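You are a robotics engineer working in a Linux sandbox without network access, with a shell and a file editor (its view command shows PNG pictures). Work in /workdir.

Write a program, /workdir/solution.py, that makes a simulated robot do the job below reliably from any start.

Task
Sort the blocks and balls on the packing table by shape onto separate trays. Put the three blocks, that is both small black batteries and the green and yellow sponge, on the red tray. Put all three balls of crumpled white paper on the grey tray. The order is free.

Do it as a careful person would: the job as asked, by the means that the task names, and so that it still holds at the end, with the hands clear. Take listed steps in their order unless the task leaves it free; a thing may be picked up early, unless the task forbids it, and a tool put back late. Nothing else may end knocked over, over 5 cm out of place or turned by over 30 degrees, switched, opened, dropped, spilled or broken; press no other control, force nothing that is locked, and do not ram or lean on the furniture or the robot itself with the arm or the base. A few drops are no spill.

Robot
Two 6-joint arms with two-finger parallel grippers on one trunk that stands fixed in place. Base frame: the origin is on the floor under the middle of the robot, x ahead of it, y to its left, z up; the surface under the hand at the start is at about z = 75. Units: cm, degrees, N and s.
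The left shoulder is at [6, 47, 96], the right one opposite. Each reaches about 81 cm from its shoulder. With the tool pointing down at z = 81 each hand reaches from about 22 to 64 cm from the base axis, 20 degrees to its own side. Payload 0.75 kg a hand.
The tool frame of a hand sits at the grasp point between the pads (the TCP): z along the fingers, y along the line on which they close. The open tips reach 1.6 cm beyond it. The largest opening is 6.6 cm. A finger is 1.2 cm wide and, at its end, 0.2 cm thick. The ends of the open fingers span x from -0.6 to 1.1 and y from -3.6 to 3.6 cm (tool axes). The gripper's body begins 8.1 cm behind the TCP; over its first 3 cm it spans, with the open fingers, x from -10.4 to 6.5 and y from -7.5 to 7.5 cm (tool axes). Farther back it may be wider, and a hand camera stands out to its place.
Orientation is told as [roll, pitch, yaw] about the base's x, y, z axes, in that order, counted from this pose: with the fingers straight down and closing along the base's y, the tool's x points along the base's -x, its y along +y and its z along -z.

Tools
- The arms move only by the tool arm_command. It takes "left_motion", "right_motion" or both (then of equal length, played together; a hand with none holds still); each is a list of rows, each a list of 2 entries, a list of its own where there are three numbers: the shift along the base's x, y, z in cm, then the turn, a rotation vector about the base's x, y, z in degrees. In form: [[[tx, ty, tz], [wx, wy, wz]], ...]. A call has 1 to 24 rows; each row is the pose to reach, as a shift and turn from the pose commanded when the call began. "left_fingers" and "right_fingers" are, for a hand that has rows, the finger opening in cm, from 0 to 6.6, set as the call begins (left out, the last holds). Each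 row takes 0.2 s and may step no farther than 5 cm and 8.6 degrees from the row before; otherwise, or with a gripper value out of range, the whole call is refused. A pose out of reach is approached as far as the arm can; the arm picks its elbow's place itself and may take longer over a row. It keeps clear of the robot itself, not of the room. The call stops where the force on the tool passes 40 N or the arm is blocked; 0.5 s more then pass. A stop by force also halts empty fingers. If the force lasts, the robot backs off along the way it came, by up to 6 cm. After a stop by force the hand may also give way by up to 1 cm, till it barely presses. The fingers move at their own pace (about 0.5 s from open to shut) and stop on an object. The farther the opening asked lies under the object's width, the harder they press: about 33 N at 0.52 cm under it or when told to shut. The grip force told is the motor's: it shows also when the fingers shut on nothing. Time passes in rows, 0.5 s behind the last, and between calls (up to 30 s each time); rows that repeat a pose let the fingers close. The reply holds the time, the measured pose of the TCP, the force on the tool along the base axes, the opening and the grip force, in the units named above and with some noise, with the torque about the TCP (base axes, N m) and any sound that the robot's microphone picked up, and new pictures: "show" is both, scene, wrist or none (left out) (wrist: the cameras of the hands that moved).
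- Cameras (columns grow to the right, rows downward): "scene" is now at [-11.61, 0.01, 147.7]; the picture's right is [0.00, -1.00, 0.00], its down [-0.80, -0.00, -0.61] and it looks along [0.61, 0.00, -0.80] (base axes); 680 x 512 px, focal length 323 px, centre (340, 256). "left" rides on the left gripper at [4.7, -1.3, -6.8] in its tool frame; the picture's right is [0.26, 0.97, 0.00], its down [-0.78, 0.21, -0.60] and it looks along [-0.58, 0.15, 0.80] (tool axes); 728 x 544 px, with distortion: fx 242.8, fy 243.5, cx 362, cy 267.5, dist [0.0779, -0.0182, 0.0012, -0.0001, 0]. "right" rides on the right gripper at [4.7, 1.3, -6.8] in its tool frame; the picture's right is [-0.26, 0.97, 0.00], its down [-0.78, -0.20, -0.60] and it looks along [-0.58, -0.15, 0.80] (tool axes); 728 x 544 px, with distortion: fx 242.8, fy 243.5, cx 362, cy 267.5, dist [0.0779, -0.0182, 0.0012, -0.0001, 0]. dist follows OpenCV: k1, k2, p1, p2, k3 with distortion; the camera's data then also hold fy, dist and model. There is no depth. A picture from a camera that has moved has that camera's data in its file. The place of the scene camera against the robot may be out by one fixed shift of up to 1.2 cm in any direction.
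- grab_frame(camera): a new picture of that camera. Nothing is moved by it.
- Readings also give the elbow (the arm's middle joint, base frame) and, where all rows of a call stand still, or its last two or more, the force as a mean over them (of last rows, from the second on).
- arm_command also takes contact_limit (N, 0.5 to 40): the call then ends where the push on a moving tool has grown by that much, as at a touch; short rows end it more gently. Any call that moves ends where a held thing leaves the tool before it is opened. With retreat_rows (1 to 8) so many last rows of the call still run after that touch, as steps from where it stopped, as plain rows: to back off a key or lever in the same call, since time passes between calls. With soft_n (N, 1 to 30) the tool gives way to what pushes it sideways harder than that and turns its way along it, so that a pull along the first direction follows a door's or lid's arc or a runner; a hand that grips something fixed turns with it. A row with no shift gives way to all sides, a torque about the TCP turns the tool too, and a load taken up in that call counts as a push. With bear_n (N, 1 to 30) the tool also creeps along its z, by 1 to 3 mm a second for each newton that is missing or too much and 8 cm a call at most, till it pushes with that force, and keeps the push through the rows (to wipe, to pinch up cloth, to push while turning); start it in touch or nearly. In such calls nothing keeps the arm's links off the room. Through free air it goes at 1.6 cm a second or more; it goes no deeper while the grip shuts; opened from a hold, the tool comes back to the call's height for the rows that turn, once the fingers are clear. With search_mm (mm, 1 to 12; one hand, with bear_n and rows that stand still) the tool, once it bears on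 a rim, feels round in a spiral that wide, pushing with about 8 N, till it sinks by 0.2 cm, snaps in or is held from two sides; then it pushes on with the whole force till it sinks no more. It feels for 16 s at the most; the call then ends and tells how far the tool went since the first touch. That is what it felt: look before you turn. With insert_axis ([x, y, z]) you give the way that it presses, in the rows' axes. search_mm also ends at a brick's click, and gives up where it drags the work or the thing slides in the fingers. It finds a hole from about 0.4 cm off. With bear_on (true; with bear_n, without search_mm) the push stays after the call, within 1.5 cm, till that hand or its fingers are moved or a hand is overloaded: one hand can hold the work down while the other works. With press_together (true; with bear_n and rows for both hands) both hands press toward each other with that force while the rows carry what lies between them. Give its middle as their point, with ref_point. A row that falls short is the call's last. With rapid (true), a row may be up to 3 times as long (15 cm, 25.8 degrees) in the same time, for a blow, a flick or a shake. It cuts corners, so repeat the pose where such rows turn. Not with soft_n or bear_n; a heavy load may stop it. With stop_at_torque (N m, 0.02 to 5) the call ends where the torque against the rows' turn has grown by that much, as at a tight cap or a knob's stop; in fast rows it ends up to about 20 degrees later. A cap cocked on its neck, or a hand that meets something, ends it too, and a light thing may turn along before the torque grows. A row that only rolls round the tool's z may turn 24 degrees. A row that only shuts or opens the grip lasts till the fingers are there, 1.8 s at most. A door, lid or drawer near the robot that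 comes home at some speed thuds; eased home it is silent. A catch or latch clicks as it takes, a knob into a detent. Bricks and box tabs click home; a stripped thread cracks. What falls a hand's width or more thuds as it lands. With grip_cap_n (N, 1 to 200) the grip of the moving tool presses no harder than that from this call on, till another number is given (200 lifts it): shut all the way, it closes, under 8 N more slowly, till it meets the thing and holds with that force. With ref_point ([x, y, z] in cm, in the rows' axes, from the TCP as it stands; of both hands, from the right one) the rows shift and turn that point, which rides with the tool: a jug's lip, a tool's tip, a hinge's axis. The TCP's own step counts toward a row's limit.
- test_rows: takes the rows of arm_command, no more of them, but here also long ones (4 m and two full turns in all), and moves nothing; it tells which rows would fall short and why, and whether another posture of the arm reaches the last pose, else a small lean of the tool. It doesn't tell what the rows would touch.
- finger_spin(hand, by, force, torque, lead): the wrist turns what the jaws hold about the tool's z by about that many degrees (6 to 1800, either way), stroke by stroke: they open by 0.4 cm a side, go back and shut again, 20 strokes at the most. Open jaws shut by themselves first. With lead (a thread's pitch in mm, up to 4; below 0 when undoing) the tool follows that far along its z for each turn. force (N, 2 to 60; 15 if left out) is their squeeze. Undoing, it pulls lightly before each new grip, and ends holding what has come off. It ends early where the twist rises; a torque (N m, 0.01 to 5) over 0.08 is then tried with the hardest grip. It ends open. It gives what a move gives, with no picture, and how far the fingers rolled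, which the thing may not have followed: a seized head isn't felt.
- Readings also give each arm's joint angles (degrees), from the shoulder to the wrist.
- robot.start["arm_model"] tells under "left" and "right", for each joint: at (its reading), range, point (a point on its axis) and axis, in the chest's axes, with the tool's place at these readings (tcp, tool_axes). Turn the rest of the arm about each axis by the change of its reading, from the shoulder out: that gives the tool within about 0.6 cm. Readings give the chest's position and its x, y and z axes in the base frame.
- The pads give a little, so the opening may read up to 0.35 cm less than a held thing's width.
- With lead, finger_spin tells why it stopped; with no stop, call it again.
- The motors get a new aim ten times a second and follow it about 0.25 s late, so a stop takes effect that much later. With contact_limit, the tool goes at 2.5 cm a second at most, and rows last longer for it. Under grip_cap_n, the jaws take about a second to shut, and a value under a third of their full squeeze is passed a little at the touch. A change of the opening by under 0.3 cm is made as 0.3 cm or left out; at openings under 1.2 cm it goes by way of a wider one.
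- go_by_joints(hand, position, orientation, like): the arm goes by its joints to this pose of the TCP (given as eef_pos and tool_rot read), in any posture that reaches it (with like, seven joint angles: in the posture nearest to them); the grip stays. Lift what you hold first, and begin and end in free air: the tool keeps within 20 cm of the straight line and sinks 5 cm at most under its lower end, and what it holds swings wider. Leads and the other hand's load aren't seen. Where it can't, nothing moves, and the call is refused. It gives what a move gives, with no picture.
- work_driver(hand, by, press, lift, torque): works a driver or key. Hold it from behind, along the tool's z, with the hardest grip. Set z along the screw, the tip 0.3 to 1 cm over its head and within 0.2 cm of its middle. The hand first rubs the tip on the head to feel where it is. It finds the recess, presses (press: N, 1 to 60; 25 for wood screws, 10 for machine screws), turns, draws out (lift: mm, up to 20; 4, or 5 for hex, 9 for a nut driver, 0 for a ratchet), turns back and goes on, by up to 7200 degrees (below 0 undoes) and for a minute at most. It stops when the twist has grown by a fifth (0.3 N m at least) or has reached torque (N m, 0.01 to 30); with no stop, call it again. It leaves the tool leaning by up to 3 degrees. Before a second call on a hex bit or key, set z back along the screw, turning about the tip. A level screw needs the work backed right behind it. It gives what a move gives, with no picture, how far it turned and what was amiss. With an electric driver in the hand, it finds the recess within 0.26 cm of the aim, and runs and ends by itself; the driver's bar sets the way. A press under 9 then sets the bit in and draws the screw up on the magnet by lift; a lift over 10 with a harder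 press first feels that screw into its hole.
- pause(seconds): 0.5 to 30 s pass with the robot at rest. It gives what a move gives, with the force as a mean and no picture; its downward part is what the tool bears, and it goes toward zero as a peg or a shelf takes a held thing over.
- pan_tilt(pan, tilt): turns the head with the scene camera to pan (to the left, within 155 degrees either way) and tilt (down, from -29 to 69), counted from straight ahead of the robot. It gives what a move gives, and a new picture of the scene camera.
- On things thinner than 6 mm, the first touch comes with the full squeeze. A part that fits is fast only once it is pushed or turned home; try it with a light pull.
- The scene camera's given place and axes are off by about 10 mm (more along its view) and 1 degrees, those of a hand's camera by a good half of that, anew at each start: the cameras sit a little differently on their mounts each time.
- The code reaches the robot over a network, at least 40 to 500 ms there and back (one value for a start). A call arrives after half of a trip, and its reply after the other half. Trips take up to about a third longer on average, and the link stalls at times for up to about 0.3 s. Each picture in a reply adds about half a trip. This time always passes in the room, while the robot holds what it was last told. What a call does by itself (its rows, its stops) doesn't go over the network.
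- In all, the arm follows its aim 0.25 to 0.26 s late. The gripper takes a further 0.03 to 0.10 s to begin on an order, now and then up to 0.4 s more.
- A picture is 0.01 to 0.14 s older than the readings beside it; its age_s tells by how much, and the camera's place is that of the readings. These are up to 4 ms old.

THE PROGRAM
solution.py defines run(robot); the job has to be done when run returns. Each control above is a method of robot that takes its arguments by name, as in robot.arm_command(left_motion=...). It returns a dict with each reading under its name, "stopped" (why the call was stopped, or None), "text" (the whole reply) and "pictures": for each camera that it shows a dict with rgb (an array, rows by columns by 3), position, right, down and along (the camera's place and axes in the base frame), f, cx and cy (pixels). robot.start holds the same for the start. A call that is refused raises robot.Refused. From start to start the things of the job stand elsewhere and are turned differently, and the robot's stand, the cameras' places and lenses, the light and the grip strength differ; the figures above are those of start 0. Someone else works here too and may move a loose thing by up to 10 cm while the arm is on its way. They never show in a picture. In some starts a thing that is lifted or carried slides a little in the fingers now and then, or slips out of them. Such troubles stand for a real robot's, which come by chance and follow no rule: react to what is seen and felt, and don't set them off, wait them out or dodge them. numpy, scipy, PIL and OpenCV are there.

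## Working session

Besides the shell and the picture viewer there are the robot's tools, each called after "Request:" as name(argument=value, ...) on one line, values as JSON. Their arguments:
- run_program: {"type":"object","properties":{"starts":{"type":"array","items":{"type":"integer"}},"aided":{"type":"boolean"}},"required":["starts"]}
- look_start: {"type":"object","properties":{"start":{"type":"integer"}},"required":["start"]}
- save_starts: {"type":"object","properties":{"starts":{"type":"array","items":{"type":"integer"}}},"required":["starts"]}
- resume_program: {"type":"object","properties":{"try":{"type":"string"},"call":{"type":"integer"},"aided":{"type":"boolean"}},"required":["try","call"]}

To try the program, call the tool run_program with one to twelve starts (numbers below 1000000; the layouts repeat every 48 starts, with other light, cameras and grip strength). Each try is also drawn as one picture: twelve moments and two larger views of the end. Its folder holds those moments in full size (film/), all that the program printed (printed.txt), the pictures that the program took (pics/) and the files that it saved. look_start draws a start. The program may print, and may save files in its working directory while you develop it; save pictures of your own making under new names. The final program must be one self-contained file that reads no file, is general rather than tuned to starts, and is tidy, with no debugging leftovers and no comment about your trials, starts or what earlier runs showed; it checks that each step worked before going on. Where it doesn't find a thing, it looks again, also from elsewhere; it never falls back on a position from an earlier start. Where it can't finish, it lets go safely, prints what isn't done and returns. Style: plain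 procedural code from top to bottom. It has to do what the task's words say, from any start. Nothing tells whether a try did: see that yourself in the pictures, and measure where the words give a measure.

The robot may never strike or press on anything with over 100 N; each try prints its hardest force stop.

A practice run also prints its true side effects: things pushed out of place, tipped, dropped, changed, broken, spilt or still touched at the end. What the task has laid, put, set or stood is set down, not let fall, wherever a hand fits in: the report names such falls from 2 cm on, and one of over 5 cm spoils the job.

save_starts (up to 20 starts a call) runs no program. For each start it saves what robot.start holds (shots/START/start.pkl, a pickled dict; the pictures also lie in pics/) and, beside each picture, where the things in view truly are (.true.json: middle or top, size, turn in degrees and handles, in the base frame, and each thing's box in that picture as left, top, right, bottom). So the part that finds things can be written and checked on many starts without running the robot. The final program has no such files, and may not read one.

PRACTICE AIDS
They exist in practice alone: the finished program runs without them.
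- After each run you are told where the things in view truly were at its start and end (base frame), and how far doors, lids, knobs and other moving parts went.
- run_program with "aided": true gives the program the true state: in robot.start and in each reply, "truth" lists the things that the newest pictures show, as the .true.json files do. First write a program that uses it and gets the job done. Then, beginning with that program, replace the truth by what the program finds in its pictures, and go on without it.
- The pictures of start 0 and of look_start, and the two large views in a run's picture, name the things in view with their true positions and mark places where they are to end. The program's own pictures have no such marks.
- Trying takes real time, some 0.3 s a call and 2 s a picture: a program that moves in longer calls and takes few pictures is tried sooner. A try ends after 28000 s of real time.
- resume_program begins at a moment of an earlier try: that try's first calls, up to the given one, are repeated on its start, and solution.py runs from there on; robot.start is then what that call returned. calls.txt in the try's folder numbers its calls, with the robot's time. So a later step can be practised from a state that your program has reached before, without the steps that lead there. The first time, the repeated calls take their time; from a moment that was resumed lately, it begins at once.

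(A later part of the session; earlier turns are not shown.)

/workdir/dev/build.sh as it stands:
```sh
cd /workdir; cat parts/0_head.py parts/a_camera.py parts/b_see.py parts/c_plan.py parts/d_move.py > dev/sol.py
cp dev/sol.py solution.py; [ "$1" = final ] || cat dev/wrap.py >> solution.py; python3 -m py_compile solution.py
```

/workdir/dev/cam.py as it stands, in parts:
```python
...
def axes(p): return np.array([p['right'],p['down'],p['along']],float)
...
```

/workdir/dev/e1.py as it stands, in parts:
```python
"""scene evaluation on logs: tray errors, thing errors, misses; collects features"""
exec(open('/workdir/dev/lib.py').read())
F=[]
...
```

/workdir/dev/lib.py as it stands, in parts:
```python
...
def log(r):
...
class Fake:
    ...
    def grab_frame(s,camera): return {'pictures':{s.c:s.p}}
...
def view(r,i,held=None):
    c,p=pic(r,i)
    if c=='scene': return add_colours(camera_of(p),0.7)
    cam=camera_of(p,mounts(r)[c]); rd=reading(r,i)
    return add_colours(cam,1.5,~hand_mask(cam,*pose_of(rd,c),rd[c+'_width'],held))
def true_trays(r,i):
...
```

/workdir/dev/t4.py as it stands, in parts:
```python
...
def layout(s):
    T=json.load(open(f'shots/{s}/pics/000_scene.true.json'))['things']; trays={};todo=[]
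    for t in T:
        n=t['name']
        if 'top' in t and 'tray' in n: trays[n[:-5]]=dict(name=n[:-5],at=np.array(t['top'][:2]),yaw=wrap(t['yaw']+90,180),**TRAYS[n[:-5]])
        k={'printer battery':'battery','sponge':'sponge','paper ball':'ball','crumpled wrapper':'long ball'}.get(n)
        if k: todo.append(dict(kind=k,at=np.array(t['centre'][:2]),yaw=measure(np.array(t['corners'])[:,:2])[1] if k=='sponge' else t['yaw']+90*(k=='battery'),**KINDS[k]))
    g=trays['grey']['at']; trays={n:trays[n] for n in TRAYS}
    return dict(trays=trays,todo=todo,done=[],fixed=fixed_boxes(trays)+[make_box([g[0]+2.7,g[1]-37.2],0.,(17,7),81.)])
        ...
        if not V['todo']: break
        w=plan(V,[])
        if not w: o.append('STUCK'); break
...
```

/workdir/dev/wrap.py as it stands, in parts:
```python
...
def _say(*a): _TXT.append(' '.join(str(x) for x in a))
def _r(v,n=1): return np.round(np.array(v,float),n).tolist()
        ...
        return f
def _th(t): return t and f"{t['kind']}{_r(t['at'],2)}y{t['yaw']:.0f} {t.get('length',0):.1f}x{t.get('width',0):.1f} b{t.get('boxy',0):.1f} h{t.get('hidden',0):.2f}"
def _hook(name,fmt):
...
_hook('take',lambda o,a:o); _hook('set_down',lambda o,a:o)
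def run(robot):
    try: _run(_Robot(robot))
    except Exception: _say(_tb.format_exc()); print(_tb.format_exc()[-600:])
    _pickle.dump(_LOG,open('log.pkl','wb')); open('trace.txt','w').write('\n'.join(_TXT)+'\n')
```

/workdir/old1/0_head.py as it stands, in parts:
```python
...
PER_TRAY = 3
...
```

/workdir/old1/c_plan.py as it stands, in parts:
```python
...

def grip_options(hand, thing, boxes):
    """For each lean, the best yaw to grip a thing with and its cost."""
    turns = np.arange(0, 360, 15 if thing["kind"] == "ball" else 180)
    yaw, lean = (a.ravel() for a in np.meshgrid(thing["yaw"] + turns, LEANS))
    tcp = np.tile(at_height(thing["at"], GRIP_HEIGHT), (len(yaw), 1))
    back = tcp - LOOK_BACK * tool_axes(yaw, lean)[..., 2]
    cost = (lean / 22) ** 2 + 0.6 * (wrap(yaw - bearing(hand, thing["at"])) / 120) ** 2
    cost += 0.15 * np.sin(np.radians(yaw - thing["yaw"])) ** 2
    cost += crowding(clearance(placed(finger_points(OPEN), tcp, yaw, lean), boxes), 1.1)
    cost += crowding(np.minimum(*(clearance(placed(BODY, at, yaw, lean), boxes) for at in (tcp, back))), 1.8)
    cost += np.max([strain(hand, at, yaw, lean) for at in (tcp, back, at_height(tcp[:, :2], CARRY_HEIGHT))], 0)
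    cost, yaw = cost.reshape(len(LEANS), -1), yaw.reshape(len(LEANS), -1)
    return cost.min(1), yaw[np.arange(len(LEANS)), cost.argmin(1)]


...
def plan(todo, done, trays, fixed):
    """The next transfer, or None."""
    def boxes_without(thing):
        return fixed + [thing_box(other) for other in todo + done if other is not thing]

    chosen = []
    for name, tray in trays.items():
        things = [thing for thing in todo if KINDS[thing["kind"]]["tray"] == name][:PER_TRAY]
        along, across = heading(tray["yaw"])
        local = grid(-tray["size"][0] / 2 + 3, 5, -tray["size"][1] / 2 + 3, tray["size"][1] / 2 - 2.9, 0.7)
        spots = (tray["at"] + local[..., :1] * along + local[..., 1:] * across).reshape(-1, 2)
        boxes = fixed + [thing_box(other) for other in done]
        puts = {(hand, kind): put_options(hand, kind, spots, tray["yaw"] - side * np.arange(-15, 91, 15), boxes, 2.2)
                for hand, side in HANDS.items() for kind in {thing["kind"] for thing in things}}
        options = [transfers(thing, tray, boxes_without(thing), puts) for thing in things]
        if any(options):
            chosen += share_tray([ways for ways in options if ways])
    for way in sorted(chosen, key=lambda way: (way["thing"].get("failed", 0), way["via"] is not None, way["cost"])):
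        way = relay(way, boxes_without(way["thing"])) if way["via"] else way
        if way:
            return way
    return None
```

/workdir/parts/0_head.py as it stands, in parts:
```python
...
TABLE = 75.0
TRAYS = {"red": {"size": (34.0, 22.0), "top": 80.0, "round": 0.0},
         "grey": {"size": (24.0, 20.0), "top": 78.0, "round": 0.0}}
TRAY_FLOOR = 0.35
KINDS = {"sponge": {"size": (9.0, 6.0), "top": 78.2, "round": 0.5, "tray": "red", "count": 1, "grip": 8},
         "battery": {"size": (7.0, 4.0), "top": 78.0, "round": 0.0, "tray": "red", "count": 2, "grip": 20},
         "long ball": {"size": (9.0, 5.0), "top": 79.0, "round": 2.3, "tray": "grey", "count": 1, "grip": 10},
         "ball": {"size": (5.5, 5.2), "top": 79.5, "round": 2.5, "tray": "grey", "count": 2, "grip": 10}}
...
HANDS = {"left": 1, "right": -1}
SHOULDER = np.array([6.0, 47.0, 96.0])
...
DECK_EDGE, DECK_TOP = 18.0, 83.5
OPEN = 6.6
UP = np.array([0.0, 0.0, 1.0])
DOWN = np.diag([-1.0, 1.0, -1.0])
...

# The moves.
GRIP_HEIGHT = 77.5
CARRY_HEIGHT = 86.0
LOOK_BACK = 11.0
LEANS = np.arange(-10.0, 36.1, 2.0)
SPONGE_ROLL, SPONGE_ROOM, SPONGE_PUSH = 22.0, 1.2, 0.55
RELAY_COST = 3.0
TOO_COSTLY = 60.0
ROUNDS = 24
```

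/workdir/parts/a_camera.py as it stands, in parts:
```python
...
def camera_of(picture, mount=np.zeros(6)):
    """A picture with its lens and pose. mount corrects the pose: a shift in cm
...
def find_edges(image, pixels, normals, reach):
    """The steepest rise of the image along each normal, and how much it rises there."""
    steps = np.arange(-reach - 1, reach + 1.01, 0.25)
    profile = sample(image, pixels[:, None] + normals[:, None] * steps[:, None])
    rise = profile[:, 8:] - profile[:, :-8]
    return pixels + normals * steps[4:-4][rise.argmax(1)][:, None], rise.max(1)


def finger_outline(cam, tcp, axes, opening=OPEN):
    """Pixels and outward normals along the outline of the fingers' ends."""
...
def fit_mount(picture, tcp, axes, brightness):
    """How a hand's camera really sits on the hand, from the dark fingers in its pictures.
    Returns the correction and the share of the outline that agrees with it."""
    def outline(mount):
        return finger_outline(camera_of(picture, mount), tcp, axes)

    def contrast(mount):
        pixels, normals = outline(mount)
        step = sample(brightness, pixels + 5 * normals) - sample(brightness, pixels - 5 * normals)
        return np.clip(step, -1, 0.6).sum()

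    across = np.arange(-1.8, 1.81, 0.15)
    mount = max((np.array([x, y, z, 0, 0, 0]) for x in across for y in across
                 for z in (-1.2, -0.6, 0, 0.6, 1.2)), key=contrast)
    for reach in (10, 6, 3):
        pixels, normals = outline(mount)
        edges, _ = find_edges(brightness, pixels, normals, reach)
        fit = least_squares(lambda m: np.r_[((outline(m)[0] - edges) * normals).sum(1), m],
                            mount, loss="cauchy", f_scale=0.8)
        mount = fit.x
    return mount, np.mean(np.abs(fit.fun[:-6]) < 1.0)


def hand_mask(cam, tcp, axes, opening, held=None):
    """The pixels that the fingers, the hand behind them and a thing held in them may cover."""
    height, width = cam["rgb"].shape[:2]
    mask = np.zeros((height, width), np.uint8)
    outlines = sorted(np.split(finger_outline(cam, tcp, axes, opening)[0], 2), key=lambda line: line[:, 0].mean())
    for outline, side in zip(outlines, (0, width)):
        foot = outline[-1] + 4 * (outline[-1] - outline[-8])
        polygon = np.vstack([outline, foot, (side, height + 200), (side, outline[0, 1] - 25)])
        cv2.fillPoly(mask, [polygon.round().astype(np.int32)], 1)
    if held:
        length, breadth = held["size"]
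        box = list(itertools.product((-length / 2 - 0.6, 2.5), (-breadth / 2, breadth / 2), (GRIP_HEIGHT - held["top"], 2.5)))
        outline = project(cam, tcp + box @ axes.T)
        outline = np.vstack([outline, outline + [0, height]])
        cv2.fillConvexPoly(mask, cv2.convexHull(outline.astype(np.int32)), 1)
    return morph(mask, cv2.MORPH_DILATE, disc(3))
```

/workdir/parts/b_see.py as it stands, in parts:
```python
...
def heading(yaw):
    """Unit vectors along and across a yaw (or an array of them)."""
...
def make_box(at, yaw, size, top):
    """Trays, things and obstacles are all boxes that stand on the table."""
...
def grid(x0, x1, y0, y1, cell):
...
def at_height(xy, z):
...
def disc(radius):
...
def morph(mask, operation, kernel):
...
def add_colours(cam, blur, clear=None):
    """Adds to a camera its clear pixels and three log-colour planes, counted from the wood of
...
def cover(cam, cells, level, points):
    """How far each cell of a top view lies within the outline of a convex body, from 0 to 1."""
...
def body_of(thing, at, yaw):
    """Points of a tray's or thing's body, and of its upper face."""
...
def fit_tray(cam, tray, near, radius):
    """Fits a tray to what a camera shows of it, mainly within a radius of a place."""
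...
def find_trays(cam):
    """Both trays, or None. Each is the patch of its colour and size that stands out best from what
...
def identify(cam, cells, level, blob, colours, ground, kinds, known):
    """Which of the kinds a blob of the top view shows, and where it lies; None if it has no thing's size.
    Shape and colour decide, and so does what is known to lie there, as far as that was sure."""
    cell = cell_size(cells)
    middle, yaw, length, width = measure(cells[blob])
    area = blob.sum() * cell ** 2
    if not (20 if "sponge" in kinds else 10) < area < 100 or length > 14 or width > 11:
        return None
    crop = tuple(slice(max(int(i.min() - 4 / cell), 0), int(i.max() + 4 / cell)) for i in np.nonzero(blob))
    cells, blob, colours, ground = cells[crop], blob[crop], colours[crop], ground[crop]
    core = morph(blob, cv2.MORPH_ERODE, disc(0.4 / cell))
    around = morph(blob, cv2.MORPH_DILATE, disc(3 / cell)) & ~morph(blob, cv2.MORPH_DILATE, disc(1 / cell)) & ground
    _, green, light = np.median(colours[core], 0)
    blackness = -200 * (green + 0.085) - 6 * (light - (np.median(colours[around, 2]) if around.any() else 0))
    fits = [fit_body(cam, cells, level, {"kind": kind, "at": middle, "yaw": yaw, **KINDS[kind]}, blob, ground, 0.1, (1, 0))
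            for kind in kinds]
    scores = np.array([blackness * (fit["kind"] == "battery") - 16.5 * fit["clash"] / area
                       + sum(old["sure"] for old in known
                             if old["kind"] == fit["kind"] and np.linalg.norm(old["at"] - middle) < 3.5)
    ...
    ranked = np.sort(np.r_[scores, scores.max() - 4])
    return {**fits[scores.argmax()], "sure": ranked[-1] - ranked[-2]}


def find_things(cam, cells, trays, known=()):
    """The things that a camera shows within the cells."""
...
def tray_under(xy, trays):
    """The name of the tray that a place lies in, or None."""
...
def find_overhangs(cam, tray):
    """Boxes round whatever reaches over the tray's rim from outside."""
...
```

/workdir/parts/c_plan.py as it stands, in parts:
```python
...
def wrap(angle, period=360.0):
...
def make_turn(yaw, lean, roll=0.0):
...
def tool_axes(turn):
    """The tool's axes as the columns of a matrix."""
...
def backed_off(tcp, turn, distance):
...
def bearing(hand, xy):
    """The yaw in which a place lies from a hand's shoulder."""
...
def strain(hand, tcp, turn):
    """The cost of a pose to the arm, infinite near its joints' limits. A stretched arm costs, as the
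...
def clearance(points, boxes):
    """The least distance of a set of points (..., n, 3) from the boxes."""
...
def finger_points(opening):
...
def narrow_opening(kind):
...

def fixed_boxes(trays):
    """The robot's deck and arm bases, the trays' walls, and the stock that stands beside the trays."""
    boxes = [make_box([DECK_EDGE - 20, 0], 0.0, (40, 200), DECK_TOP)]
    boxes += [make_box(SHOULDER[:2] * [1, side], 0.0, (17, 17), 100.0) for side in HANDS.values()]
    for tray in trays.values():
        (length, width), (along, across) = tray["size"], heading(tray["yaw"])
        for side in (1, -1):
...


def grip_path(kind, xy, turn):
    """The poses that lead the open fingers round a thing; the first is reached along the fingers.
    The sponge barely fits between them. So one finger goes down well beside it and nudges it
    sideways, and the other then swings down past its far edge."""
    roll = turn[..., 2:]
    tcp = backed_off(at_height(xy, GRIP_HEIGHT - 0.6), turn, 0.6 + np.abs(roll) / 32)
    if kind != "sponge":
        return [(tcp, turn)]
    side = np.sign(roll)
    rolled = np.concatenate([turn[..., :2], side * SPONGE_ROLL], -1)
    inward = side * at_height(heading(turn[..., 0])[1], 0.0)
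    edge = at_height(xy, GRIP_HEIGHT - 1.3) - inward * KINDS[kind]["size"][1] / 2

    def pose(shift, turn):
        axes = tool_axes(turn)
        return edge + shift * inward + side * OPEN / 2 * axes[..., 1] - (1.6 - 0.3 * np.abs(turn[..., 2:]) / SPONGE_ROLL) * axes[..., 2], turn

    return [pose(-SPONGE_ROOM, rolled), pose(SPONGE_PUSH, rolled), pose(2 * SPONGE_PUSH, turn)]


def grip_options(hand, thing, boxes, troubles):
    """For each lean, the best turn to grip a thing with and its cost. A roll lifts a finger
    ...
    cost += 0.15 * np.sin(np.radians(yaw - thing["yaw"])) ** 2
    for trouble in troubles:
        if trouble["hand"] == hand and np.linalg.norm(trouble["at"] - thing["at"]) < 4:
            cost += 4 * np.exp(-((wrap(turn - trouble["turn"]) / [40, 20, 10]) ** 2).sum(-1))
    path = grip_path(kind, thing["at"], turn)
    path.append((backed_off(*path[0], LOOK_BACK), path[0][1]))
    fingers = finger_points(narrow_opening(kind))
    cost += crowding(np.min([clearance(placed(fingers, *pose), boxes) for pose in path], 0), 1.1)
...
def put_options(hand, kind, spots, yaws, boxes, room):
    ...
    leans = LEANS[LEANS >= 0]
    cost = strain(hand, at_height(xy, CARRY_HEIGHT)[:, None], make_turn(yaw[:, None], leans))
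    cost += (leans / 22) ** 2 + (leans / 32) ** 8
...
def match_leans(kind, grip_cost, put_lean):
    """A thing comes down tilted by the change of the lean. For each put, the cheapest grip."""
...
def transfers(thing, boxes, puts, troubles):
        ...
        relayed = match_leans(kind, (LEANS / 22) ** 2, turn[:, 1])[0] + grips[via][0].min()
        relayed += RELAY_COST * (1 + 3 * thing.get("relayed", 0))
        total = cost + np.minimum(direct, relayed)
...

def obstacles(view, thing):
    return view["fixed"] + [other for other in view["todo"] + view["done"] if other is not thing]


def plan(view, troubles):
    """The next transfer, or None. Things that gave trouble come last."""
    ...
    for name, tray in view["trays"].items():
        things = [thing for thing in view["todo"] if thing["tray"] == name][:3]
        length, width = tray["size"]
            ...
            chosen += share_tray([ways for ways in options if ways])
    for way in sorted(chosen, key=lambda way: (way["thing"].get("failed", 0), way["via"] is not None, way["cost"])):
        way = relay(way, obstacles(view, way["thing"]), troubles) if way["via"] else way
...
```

```bash
cd /workdir; python3 - <<'EOF'
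s=open('parts/c_plan.py').read()
old=s[s.index("def grip_path("):s.index("def grip_options(")]
new='''def grip_path(kind, xy, turn):
    """The poses that lead the open fingers round a thing; the first is reached along the fingers.
    The sponge barely fits between them. So one finger goes down well beside it and nudges it
    sideways, while the other swings down past its far edge."""
    roll = turn[..., 2:]
    if kind != "sponge":
        return [(backed_off(at_height(xy, GRIP_HEIGHT - 0.6), turn, 0.6 + np.abs(roll) / 32), turn)]
    side, path = np.sign(roll), []
    inward = side * heading(turn[..., 0])[1]
    for push, height, least_roll in NUDGE:
        rolled = np.concatenate([turn[..., :2], side * np.maximum(np.abs(roll), least_roll)], -1)
        tip = at_height(xy + (push - KINDS[kind]["size"][1] / 2) * inward, height)
        path.append((backed_off(tip + side * OPEN / 2 * tool_axes(rolled)[..., 1], rolled, FINGER_END), rolled))
    return path


'''
s=s.replace(old,new)
s=s.replace("def grip_options(hand, thing, boxes, troubles):","def grip_options(hand, thing, boxes):")
old=s[s.index("    for trouble in troubles:"):s.index("    path = grip_path(kind, thing")]
s=s.replace(old,'''    for tried_hand, tried_turn, extra in thing["tried"]:
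        cost += (tried_hand == hand) * extra * np.exp(-((wrap(turn - tried_turn) / [40, 20, 10]) ** 2).sum(-1))
''')
s=s.replace(", troubles)",")").replace('thing.get("relayed", 0)','thing["relayed"]').replace('way["thing"].get("failed", 0)','len(way["thing"]["tried"])')
s=s.replace('''    """The robot's deck and arm bases, the trays' walls, and the stock that stands beside the trays."""
    boxes = [make_box([DECK_EDGE - 20, 0], 0.0, (40, 200), DECK_TOP)]
    boxes += [make_box(SHOULDER[:2] * [1, side], 0.0, (17, 17), 100.0) for side in HANDS.values()]
''','''    """The trays' walls, and the stock that stands beside the trays."""
    boxes = []
''')
s=s.replace('''def fixed_boxes(trays):''','''def robot_boxes():
    """The robot's deck and the bases of its arms."""
    bases = [make_box(SHOULDER[:2] * [1, side], 0.0, (17, 17), 100.0) for side in HANDS.values()]
    return bases + [make_box([DECK_EDGE - 20, 0], 0.0, (40, 200), DECK_TOP)]


def fixed_boxes(trays):''')
s=s.replace('''def obstacles(view, thing):
    return view["fixed"] + [other for other in view["todo"] + view["done"] if other is not thing]
''','''def obstacles(view, thing, shift=0.0):
    """What stands round a thing, shifted as the thing's own place has been corrected, and the robot."""
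    others = view["fixed"] + [other for other in view["todo"] + view["done"] if other is not thing]
    return [{**box, "at": box["at"] + shift} for box in others] + robot_boxes()
''')
s=s.replace("def plan(view, troubles):","def plan(view):")
s=s.replace("    path.append((backed_off(*path[0], LOOK_BACK), path[0][1]))\n","    path += [(backed_off(*path[0], back), path[0][1]) for back in (LOOK_BACK / 3, LOOK_BACK)]\n")
open('parts/c_plan.py','w').write(s)
s=open('parts/0_head.py').read()
s=s.replace("SPONGE_ROLL, SPONGE_ROOM, SPONGE_PUSH = 22.0, 1.2, 0.55\n","")
s=s.replace("OPEN = 6.6\n","OPEN, FINGER_END = 6.6, 1.6\n")
s=s.replace("# The moves.\n","# The moves. NUDGE lists how far the lower fingertip has pushed the sponge, its height, and the roll.\n")
s=s.replace("LEANS = ","NUDGE = ((-1.2, 76.6, 28), (0.5, 76.6, 28), (1.0, 76.5, 15), (1.5, 76.0, 0))\nLEANS = ")
s=s.replace("ROUNDS = 24\n","TRIES = 5\nROUNDS = 30\n")
s=s.replace('"count": 1, ','').replace('"count": 2, ','').replace("TRAY_FLOOR = 0.35\n","TRAY_FLOOR = 0.35\nPER_TRAY = 3\n")
open('parts/0_head.py','w').write(s)
s=open('parts/c_plan.py').read().replace('== name][:3]','== name][:PER_TRAY]'); open('parts/c_plan.py','w').write(s)
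s=open('dev/t4.py').read().replace("**KINDS[k]))","tried=[],relayed=0,**KINDS[k]))").replace("plan(V,[])","plan(V)"); open('dev/t4.py','w').write(s)
EOF
cat > parts/d_move.py <<'EOF'

# ---------------------------------------------------------------- moving
# "job" holds the robot, its last readings and what has been learnt about the cameras and things.

def pose_of(reply, hand):
    """A hand's place and its axes."""
    rotation = Rotation.from_euler("xyz", reply[hand + "_tool_rot"], degrees=True).as_matrix()
    return np.array(reply[hand + "_eef_pos"], float), rotation @ DOWN


def position(job, hand):
    return pose_of(job["reply"], hand)[0]


def turn_of(job, hand):
    _, across, fingers = pose_of(job["reply"], hand)[1].T
    yaw = np.degrees(np.arctan2(-across[0], across[1]))
    return make_turn(yaw, *np.degrees(np.arcsin([fingers[:2] @ heading(yaw)[0], across[2]])))


def holds(job, hand):
    return job["grips"][hand] and job["reply"][hand + "_width"] > 1.0


def command(job, hand, rows, fingers=None, **options):
    """Plays rows and returns why they were stopped, if they were."""
    if fingers is not None:
        options[hand + "_fingers"] = float(fingers)
        job["grips"][hand] = fingers == 0
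    job["reply"] = job["robot"].arm_command(**{hand + "_motion": rows}, **options)
    return job["reply"]["stopped"]


def move(job, hand, goal, turn, step=4.0, **options):
    """Goes straight to a pose, turning the way round that the wrist allows. The rows count from
    the commanded pose, so a move by the measured error also takes up the joints' lag."""
    start, ends = position(job, hand), np.array([turn_of(job, hand), turn])
    bearings = bearing(hand, [start, goal])
    ends[:, 0] = bearings + wrap(ends[:, 0] - bearings)
    count = int(np.ceil(max(np.linalg.norm(goal - start) / step, np.linalg.norm(ends[1] - ends[0]) / min(7.0, 5 * step), 1)))
    places = np.linspace(start, goal, count + 1)
    turns = Rotation.from_matrix(tool_axes(np.linspace(*ends, count + 1)))
    for first in range(0, count, 24):
        rows = [[(places[i] - places[first]).tolist(), (turns[i] * turns[first].inv()).as_rotvec(degrees=True).tolist()]
                for i in range(first + 1, min(first + 24, count) + 1)]
        stopped = command(job, hand, rows, **options)
        if stopped:
            return stopped
    return None


def settle(job, hand, goal, turn, across, tries):
    """Nudges the hand until it reads close to the pose, above all across the fingers."""
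    for _ in range(tries):
        error = goal - position(job, hand)
        if abs(error[:2] @ heading(turn[0])[1]) < across and np.linalg.norm(error) < 0.5:
            break
        stopped = move(job, hand, goal, turn, 1.0)
        if stopped:
            return stopped
    return None


def sink(job, hand, goal, turn, way=UP):
    """Lowers the hand along a way to the goal, a centimetre at a time, unless something bears it.
    Friction hides a touch in the force alone, so a hand that stalls tells it. Returns the height left."""
    moving, stalls, held = False, 0, holds(job, hand)
    for _ in range(18):
        left = position(job, hand)[2] - goal[2]
        if left < 0.25 or holds(job, hand) != held:
            break
        asked = min(left, 1.0)
        stopped = move(job, hand, goal + (left - asked) * way / way[2], turn, 0.5)
        stalled = left - (position(job, hand)[2] - goal[2]) < 0.45 * asked
        stalls = stalls + 1 if stalled else 0
        if stopped or stalls > 3 or job["reply"][hand + "_wrist_force"][2] > (11 if stalled and moving else 20):
            break
        moving = moving or not stalled
    return position(job, hand)[2] - goal[2]


def set_fingers(job, hand, opening, rows=3, **options):
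    command(job, hand, [[[0, 0, 0], [0, 0, 0]]] * rows, opening, **options)


def rise(job, hand, height, step=2.0):
    """Goes straight up to a height, if below it."""
    climb = height - position(job, hand)[2]
    if climb <= 0:
        return None
    count = int(np.ceil(climb / step))
    return command(job, hand, [[[0, 0, climb * (i + 1) / count], [0, 0, 0]] for i in range(count)])


def park(job, hand):
    """Takes an empty hand up and aside, out of the scene camera's view of the work."""
    goal = np.array([33.0, 52.0 * HANDS[hand], 103.0])
    for _ in range(3):
        if np.linalg.norm(goal - position(job, hand)) < 5:
            break
        rise(job, hand, CARRY_HEIGHT + 2)
        here = position(job, hand)
        if here[0] > 42:
            move(job, hand, np.array([38.0, here[1] + 8 * HANDS[hand], 95.0]), make_turn(bearing(hand, here), 5.0))
        move(job, hand, goal, make_turn(0.0, 0.0), fingers=OPEN)


# ---------------------------------------------------------------- looking

def scene_view(job):
    cam = camera_of(job["robot"].grab_frame(camera="scene")["pictures"]["scene"])
    cam["at"][:2] += job["scene_shift"]
    return add_colours(cam, 0.7)


def log_brightness(picture):
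    return np.log(cv2.GaussianBlur(picture["rgb"].astype(np.float32).mean(2), (0, 0), 1.0) + 8)


def hand_view(job, hand):
    """A picture by the camera of an empty hand, with the fingers masked. The first pictures are
    averaged, which leaves the fingers sharp and tells how the camera sits."""
    picture = job["robot"].grab_frame(camera=hand)["pictures"][hand]
    (tcp, axes), opening = pose_of(job["reply"], hand), job["reply"][hand + "_width"]
    frames = job["frames"][hand]
    if len(frames) < 5 and opening > OPEN - 0.1:
        frames.append(log_brightness(picture))
        job["mount"][hand] = fit_mount(picture, tcp, axes, np.mean(frames, 0))
    cam = camera_of(picture, job["mount"][hand])
    return add_colours(cam, 1.5, ~finger_mask(cam, tcp, axes, opening))


def look_at(job, hand, xy, height):
    """Brings a hand as near over a place as it reaches with ease, and takes a picture."""
    yaw = bearing(hand, xy)
    poses = [(at_height(xy - short * heading(yaw)[0], height), make_turn(yaw, lean))
             for short in range(0, 50, 2) for lean in (0.0, 5.0, 10.0)]
    move(job, hand, *min(poses, key=lambda pose: max(strain(hand, *pose), 0.5)))
    return hand_view(job, hand)


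def near_corner(tray, side):
    return tray["at"] + np.multiply(tray["size"], [-0.5, side / 2]) @ np.array(heading(tray["yaw"]))


def align_scene(job, tray):
    """The scene camera is centimetres off. Each hand looks at its near corner of the red tray from
    close by, which tells the shift between what that camera shows and where the hands go."""
    shifts = []
    for hand, side in HANDS.items():
        look_at(job, hand, near_corner(tray, side), 99.0)
        cam, seen = look_at(job, hand, near_corner(tray, side), 91.0), tray
        for _ in range(2):
            seen = fit_tray(cam, seen, near_corner(seen, side), 10.0)
        shift = near_corner(seen, side) - near_corner(tray, side)
        if seen["covered"] > max(40, 4 * seen["clash"]) and np.linalg.norm(shift) < 7:
            shifts.append(shift)
        park(job, hand)
    if not shifts or np.linalg.norm(shifts[0] - shifts[-1]) > 3:
        return False
    job["scene_shift"] = job["scene_shift"] + np.mean(shifts, 0)
    return True


def same_place(thing, others, within=4.0):
    """The nearest of the others, if it lies at the thing's place."""
    near = [(np.linalg.norm(other["at"] - thing["at"]), i) for i, other in enumerate(others)]
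    return others[min(near)[1]] if near and min(near)[0] < within else None


def sort_out(job, trays, fixed, things):
    """Tells the things that are still to do from those that are done, and passes on what is known
    of them. A thing that was set down in its tray counts even while it can't be made out there."""
    for thing in things:
        old = same_place(thing, job["known"]) or {"tried": [], "relayed": 0, "placed": False}
        thing.update({key: old[key] for key in ("tried", "relayed", "placed")})
    for name in trays:
        unseen = [old for old in job["known"] if old["placed"] and old["tray"] == name and not same_place(old, things)]
        things = things + unseen[:max(PER_TRAY - sum(thing["tray"] == name for thing in things), 0)]
    job["known"] = things
    view = {"trays": trays, "fixed": list(fixed), "todo": [], "done": []}
    for thing in things:
        done = tray_under(thing["at"], trays) == thing["tray"]
        view["done" if done else "todo" if len(thing["tried"]) < TRIES else "fixed"].append(thing)
    return view


def survey(job):
    """What the scene camera shows of the trays and things, or None if it finds no trays however it is turned."""
    for pan, tilt in ((None, None), (0, 46), (18, 50), (-18, 50), (0, 60)):
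        if pan is not None:
            job["reply"] = job["robot"].pan_tilt(pan=pan, tilt=tilt)
        cam = scene_view(job)
        trays = find_trays(cam)
        if trays:
            fixed = fixed_boxes(trays) + find_overhangs(cam, trays["red"]) + job["blocked"]
            return sort_out(job, trays, fixed, find_things(cam, grid(12, 90, -66, 66, 0.25), trays, job["known"]))
    return None


def search(job, view):
    """Looks over the table and the trays with the hands' cameras for things that the survey missed."""
    things = list(job["known"])
    for hand, side in HANDS.items():
        places = [np.array([x, side * y]) for x, y in ((42, 42), (27, 36), (26, 18), (26, 0), (38, 0), (40, 20))]
        for xy in places + [tray["at"] - [6, 0] for tray in view["trays"].values()]:
            cam = look_at(job, hand, xy, 97.0)
            x, y, _ = position(job, hand)
            for thing in find_things(cam, grid(x - 20, x + 25, y - 24, y + 24, 0.15), view["trays"], things):
                lacking = sum(other["tray"] == thing["tray"] and len(other.get("tried", [])) < TRIES for other in things) < PER_TRAY
                if lacking and thing["shown"] > 0.8 and not same_place(thing, things, 5.5):
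                    things.append(thing)
        park(job, hand)
    return sort_out(job, view["trays"], view["fixed"], things)


def sight(job, hand, thing, trays, within):
    """The thing as the hand's camera shows it now, or None if there is none at its place."""
    x, y = thing["at"]
    seen = find_things(hand_view(job, hand), grid(x - 18, x + 18, y - 18, y + 18, 0.1), trays, [thing])
    seen = same_place(thing, [other for other in seen if other["shown"] > 0.5], within)
    return seen and {**thing, **seen}


# ---------------------------------------------------------------- handling

def home_in(job, view, way):
    """Brings the open fingers right over the thing by the hand's camera, first from afar, then from
    close by. Returns the path of the grip, or None if the thing is not as planned."""
    hand, thing, turn = way["hand"], way["thing"], way["grip"]
    kind, seen, afar, opening = thing["kind"], thing, None, OPEN
    tcp, entry = grip_path(kind, thing["at"], turn)[0]
    move(job, hand, backed_off(tcp, entry, LOOK_BACK) + 3 * UP, entry, fingers=OPEN)
    for _ in range(6):
        tcp, entry = grip_path(kind, seen["at"], turn)[0]
        lowest = placed(finger_points(opening), tcp, entry)[:, 2].min()
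        back = LOOK_BACK if afar is None else (thing["top"] + 1.3 - lowest) / -tool_axes(entry)[2, 2]
        goal = backed_off(tcp, entry, back)
        if move(job, hand, goal, entry, 1.5, fingers=opening) or settle(job, hand, goal, entry, 0.4, 2):
            return None
        before, seen = seen, sight(job, hand, seen, view["trays"], 5.0 + len(thing["tried"]))
        if seen is None or seen["kind"] != kind:
            thing.update(seen or {})
            return None
        twist = 0.0 if kind == "ball" else wrap(seen["yaw"] - turn[0], 180)
        if afar is not None and np.linalg.norm(seen["at"] - before["at"]) < 1.8 and abs(twist) < 12:
            # The hand's true tilt differs from its reading, so the place drifts as the hand comes nearer.
            across = heading(turn[0])[1]
            drift = np.clip((seen["at"] - afar) @ across, -0.6, 0.6) * 2.5 / (LOOK_BACK - back)
            return grip_path(kind, seen["at"] + drift * across, turn + [twist, 0, 0])
        shift = seen["at"] - thing["at"]
        boxes = obstacles(view, thing, shift if np.linalg.norm(shift) < 2 else 0.0)
        costs, turns = grip_options(hand, {**seen, "tried": thing["tried"] + [(hand, turn, -1.0)]}, boxes)
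        (cost,), (best,) = match_leans(kind, costs, way["put"][1][1:2])
        if cost > TOO_COSTLY:
            return None
        afar = seen["at"] if back == LOOK_BACK and np.abs(wrap(turns[best] - turn)).max() < 20 else None
        turn = turns[best]
        room = clearance(placed(finger_points(OPEN), *grip_path(kind, seen["at"], turn)[0]), boxes)
        opening = OPEN if room > 1.3 else narrow_opening(kind)
        if afar is None:
            rise(job, hand, CARRY_HEIGHT)
    return None


def take(job, way, path):
    """Lowers the fingers round the thing, grips and lifts it. Returns the pose it was gripped in, or None."""
    hand, (tcp, entry) = way["hand"], path[0]
    slant = -tool_axes(entry)[:, 2]
    settle(job, hand, tcp + slant * (position(job, hand)[2] - 0.3 - tcp[2]) / slant[2], entry, 0.25, 4)
    if sink(job, hand, tcp, entry, slant) > 0.8:
        return None
    for pose in path[1:]:
        if move(job, hand, *pose, 0.6) or settle(job, hand, *pose, 0.3, 2):
            return None
    set_fingers(job, hand, 0.0, 6, grip_cap_n=way["thing"]["grip"])
    gripped = position(job, hand), turn_of(job, hand)
    if holds(job, hand):
        rise(job, hand, CARRY_HEIGHT + 0.8, 1.5)
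    return gripped if holds(job, hand) else None


def carry(job, hand, xy, turn, via_x):
    """Carries the held thing over a place, by way of the free table. Returns whether it got there."""
    stage = np.array([min(via_x, xy[0]), xy[1], CARRY_HEIGHT])
    for goal, step in ((stage, 3.0), (at_height(xy, CARRY_HEIGHT - 0.7), 2.0)):
        if holds(job, hand):
            move(job, hand, goal, turn, step)
    for _ in range(3):
        if not holds(job, hand) or np.linalg.norm(position(job, hand)[:2] - xy) < 1.0:
            break
        move(job, hand, goal, turn, 1.0)
    return holds(job, hand) and np.linalg.norm(position(job, hand)[:2] - xy) < 1.5


def let_go(job, hand, opening=OPEN):
    set_fingers(job, hand, min(OPEN, max(opening, job["reply"][hand + "_width"] + 1.2)))
    rise(job, hand, CARRY_HEIGHT, 1.0)


def set_down(job, view, way, gripped):
    """Sets the held thing down at its place. If something is in the way there, the thing goes back
    to where it was taken. Returns whether it got to its place."""
    hand, thing, (xy, turn) = way["hand"], way["thing"], way["put"]
    was_at, was_turn = gripped
    rest = was_at[2] - TRAY_FLOOR * bool(tray_under(was_at[:2], view["trays"])) + way["floor"] - 0.15
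    front = min(tray["at"][0] - tray["size"][0] / 2 for tray in view["trays"].values()) - 4
    there = carry(job, hand, xy, turn, front if way["floor"] else np.inf) and sink(job, hand, at_height(xy, rest), turn) < 1.8
    there = there and holds(job, hand)
    if holds(job, hand) and not there:
        job["blocked"].append(make_box(xy, 0.0, (0.5, 0.5), TABLE + 1))
        rise(job, hand, CARRY_HEIGHT, 1.5)
        carry(job, hand, was_at[:2], was_turn, np.inf)
        if holds(job, hand):
            sink(job, hand, was_at, was_turn)
    let_go(job, hand, narrow_opening(thing["kind"]))
    return there


def transfer(job, view, way):
    """Takes one thing to its place, and notes how that went."""
    hand, thing = way["hand"], way["thing"]
    path = home_in(job, view, way)
    gripped = path and take(job, way, path)
    if gripped and set_down(job, view, way, gripped):
        thing.update(at=way["put"][0], yaw=way["put"][1][0], tried=[], sure=4.0,
                     placed=not way["via"], relayed=thing["relayed"] + bool(way["via"]))
    else:
        thing["tried"] = thing["tried"] + [(hand, path[-1][1] if path else way["grip"], 3.0)]
        if job["grips"][hand]:
            let_go(job, hand, narrow_opening(thing["kind"]))
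    park(job, hand)


def lacking(view):
    """Words for what each tray still lacks."""
    counts = {name: PER_TRAY - sum(thing["tray"] == name for thing in view["done"]) for name in TRAYS}
    return [f"the {name} tray lacks {count} of its {PER_TRAY} things" for name, count in counts.items() if count > 0]


def sort_things(job):
    """Does the job. Returns words for what is left undone."""
    for hand in HANDS:
        park(job, hand)
    job["reply"] = job["robot"].pan_tilt(pan=0, tilt=54)
    for _ in range(3):
        view = survey(job)
        if view is None or align_scene(job, view["trays"]["red"]):
            break
    job["known"] = []
    for rounds_left in range(ROUNDS, -1, -1):
        view = survey(job)
        if view is None:
            return ["the trays were not found"]
        if lacking(view) and not view["todo"]:
            view = search(job, view)
        way = rounds_left and view["todo"] and plan(view)
        if not way:
            return lacking(view)
        transfer(job, view, way)


def run(robot):
    job = {"robot": robot, "reply": robot.start, "grips": dict.fromkeys(HANDS, False),
           "scene_shift": np.zeros(2), "mount": dict.fromkeys(HANDS, np.zeros(6)), "known": [], "blocked": [],
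           "frames": {hand: [log_brightness(robot.start["pictures"][hand])] for hand in HANDS}}
    try:
        undone = sort_things(job)
    except robot.Refused as refusal:
        undone = [f"the robot refused a move ({refusal})"]
        for hand in HANDS:
            if holds(job, hand):
                sink(job, hand, at_height(position(job, hand)[:2], GRIP_HEIGHT), turn_of(job, hand))
                let_go(job, hand)
            park(job, hand)
    print("Not done: " + "; ".join(undone) if undone else "Done: the blocks are on the red tray, the balls on the grey tray.")
EOF
python3 - <<'EOF'
s=open('/workdir/parts/a_camera.py').read()
old=s[s.index("def hand_mask("):]
new='''def finger_mask(cam, tcp, axes, opening):
    """The pixels that the fingers, and the hand behind them, may cover."""
    height, width = cam["rgb"].shape[:2]
    mask = np.zeros((height, width), np.uint8)
    outlines = sorted(np.split(finger_outline(cam, tcp, axes, opening)[0], 2), key=lambda line: line[:, 0].mean())
    for outline, side in zip(outlines, (0, width)):
        foot = outline[-1] + 4 * (outline[-1] - outline[-8])
        polygon = np.vstack([outline, foot, (side, height + 200), (side, outline[0, 1] - 25)])
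        cv2.fillPoly(mask, [polygon.round().astype(np.int32)], 1)
    return morph(mask, cv2.MORPH_DILATE, disc(3))

'''
s=s.replace(old,new)
s=s.replace('''    """How a hand's camera really sits on the hand, from the dark fingers in its pictures.
    Returns the correction and the share of the outline that agrees with it."""''','''    """How a hand's camera really sits on the hand, from the dark fingers in its pictures."""''')
s=s.replace('''        fit = least_squares(lambda m: np.r_[((outline(m)[0] - edges) * normals).sum(1), m],
                            mount, loss="cauchy", f_scale=0.8)
        mount = fit.x
    return mount, np.mean(np.abs(fit.fun[:-6]) < 1.0)''','''        mount = least_squares(lambda m: np.r_[((outline(m)[0] - edges) * normals).sum(1), m],
                              mount, loss="cauchy", f_scale=0.8).x
    return mount''')
s=s.replace('''    """The steepest rise of the image along each normal, and how much it rises there."""''','''    """The steepest rise of the image along each normal."""''').replace("[:, None], rise.max(1)","[:, None]").replace("edges, _ = find_edges","edges = find_edges")
open('/workdir/parts/a_camera.py','w').write(s)
s=open('/workdir/parts/b_see.py').read()
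s=s.replace('''    return {**fits[scores.argmax()], "sure": ranked[-1] - ranked[-2]}''','''    best = fits[scores.argmax()]
    body = cover(cam, cells, level, next(iter(body_of(best, best["at"], best["yaw"]))))
    return {**best, "sure": ranked[-1] - ranked[-2], "shown": (body * (blob | ground)).sum() / body.sum()}''')
open('/workdir/parts/b_see.py','w').write(s)
s=open('/workdir/dev/lib.py').read()
s=s.replace("0))[0]\n","0))\n").replace("~hand_mask(cam,*pose_of(rd,c),rd[c+'_width'],held))","~finger_mask(cam,*pose_of(rd,c),rd[c+'_width']))")
open('/workdir/dev/lib.py','w').write(s)
s=open('/workdir/dev/wrap.py').read()
old=s[s.index("def _th(t)"):s.index("def run(robot)")]
new='''def _th(t): return t and f"{t['kind']}{_r(t['at'],2)}y{wrap(t['yaw'],180):.0f} s{t['sure']:.1f} v{t['shown']:.2f} c{t['covered']:.0f}/{t['clash']:.0f}"
def _hook(name,fmt):
    g=globals()[name]
    def f(*a,**k):
        o=g(*a,**k); _say(name.upper(),fmt(o,a)); return o
    globals()[name]=f
_hook('plan',lambda w,a:w and f"{_th(w['thing'])} {w['hand']} via={w['via']} cost {w['cost']:.1f} grip {_r(w['grip'],0)} put {_r(w['put'][0])} {_r(w['put'][1],0)}")
_hook('sight',lambda t,a:_th(t))
_sv=lambda o,a:o and ({n:_r([*t['at'],t['yaw']]) for n,t in o['trays'].items()},len(o['fixed']),'todo',[_th(t) for t in o['todo']],'done',[_th(t) for t in o['done']])
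_hook('survey',_sv); _hook('search',_sv)
_hook('fit_mount',lambda o,a:_r(o,2))
_hook('align_scene',lambda o,a:(o,_r(a[0]['scene_shift'],2)))
_hook('home_in',lambda o,a:o and [(_r(p,2),_r(t,0)) for p,t in o])
_hook('sink',lambda o,a:round(o,2)); _hook('carry',lambda o,a:o)
_hook('take',lambda o,a:o and (_r(o[0],2),_r(o[1],0))); _hook('set_down',lambda o,a:o)
'''
s=s.replace(old,new).replace("'F',_r(","_r(turn_of({'reply':rep},h),0),'F',_r(")
open('/workdir/dev/wrap.py','w').write(s)
EOF
sh dev/build.sh; python3 dev/t4.py 0 9 14 17 47; grep -n "body_of" parts/b_see.py
```

```text
0 spoR 26,-1>32 c7 f1.3 g2.3 | batL 20,0>26 c10 f3.4 g1.8 | batR* 0,0>0 c0 f7.0 g13.5 | batL 26,0>34 c10 f3.8 g1.8 8s
9 batR 30,20>24 c15 f0.1 g2.3 7s
14 spoR 16,-1>12 c3 f0.5 g1.9 7s
17 batR -10,10>0 c4 f0.5 g2.1 7s
47 lonL 20,0>26 c4 f3.4 g1.8 | batR 24,0>30 c5 f4.3 g2.1 6s
82:def body_of(thing, at, yaw):
102:                      for points in body_of(thing, thing["at"] + change[:2], thing["yaw"] + change[2] / lever))
221:    body = cover(cam, cells, level, next(iter(body_of(best, best["at"], best["yaw"]))))
```

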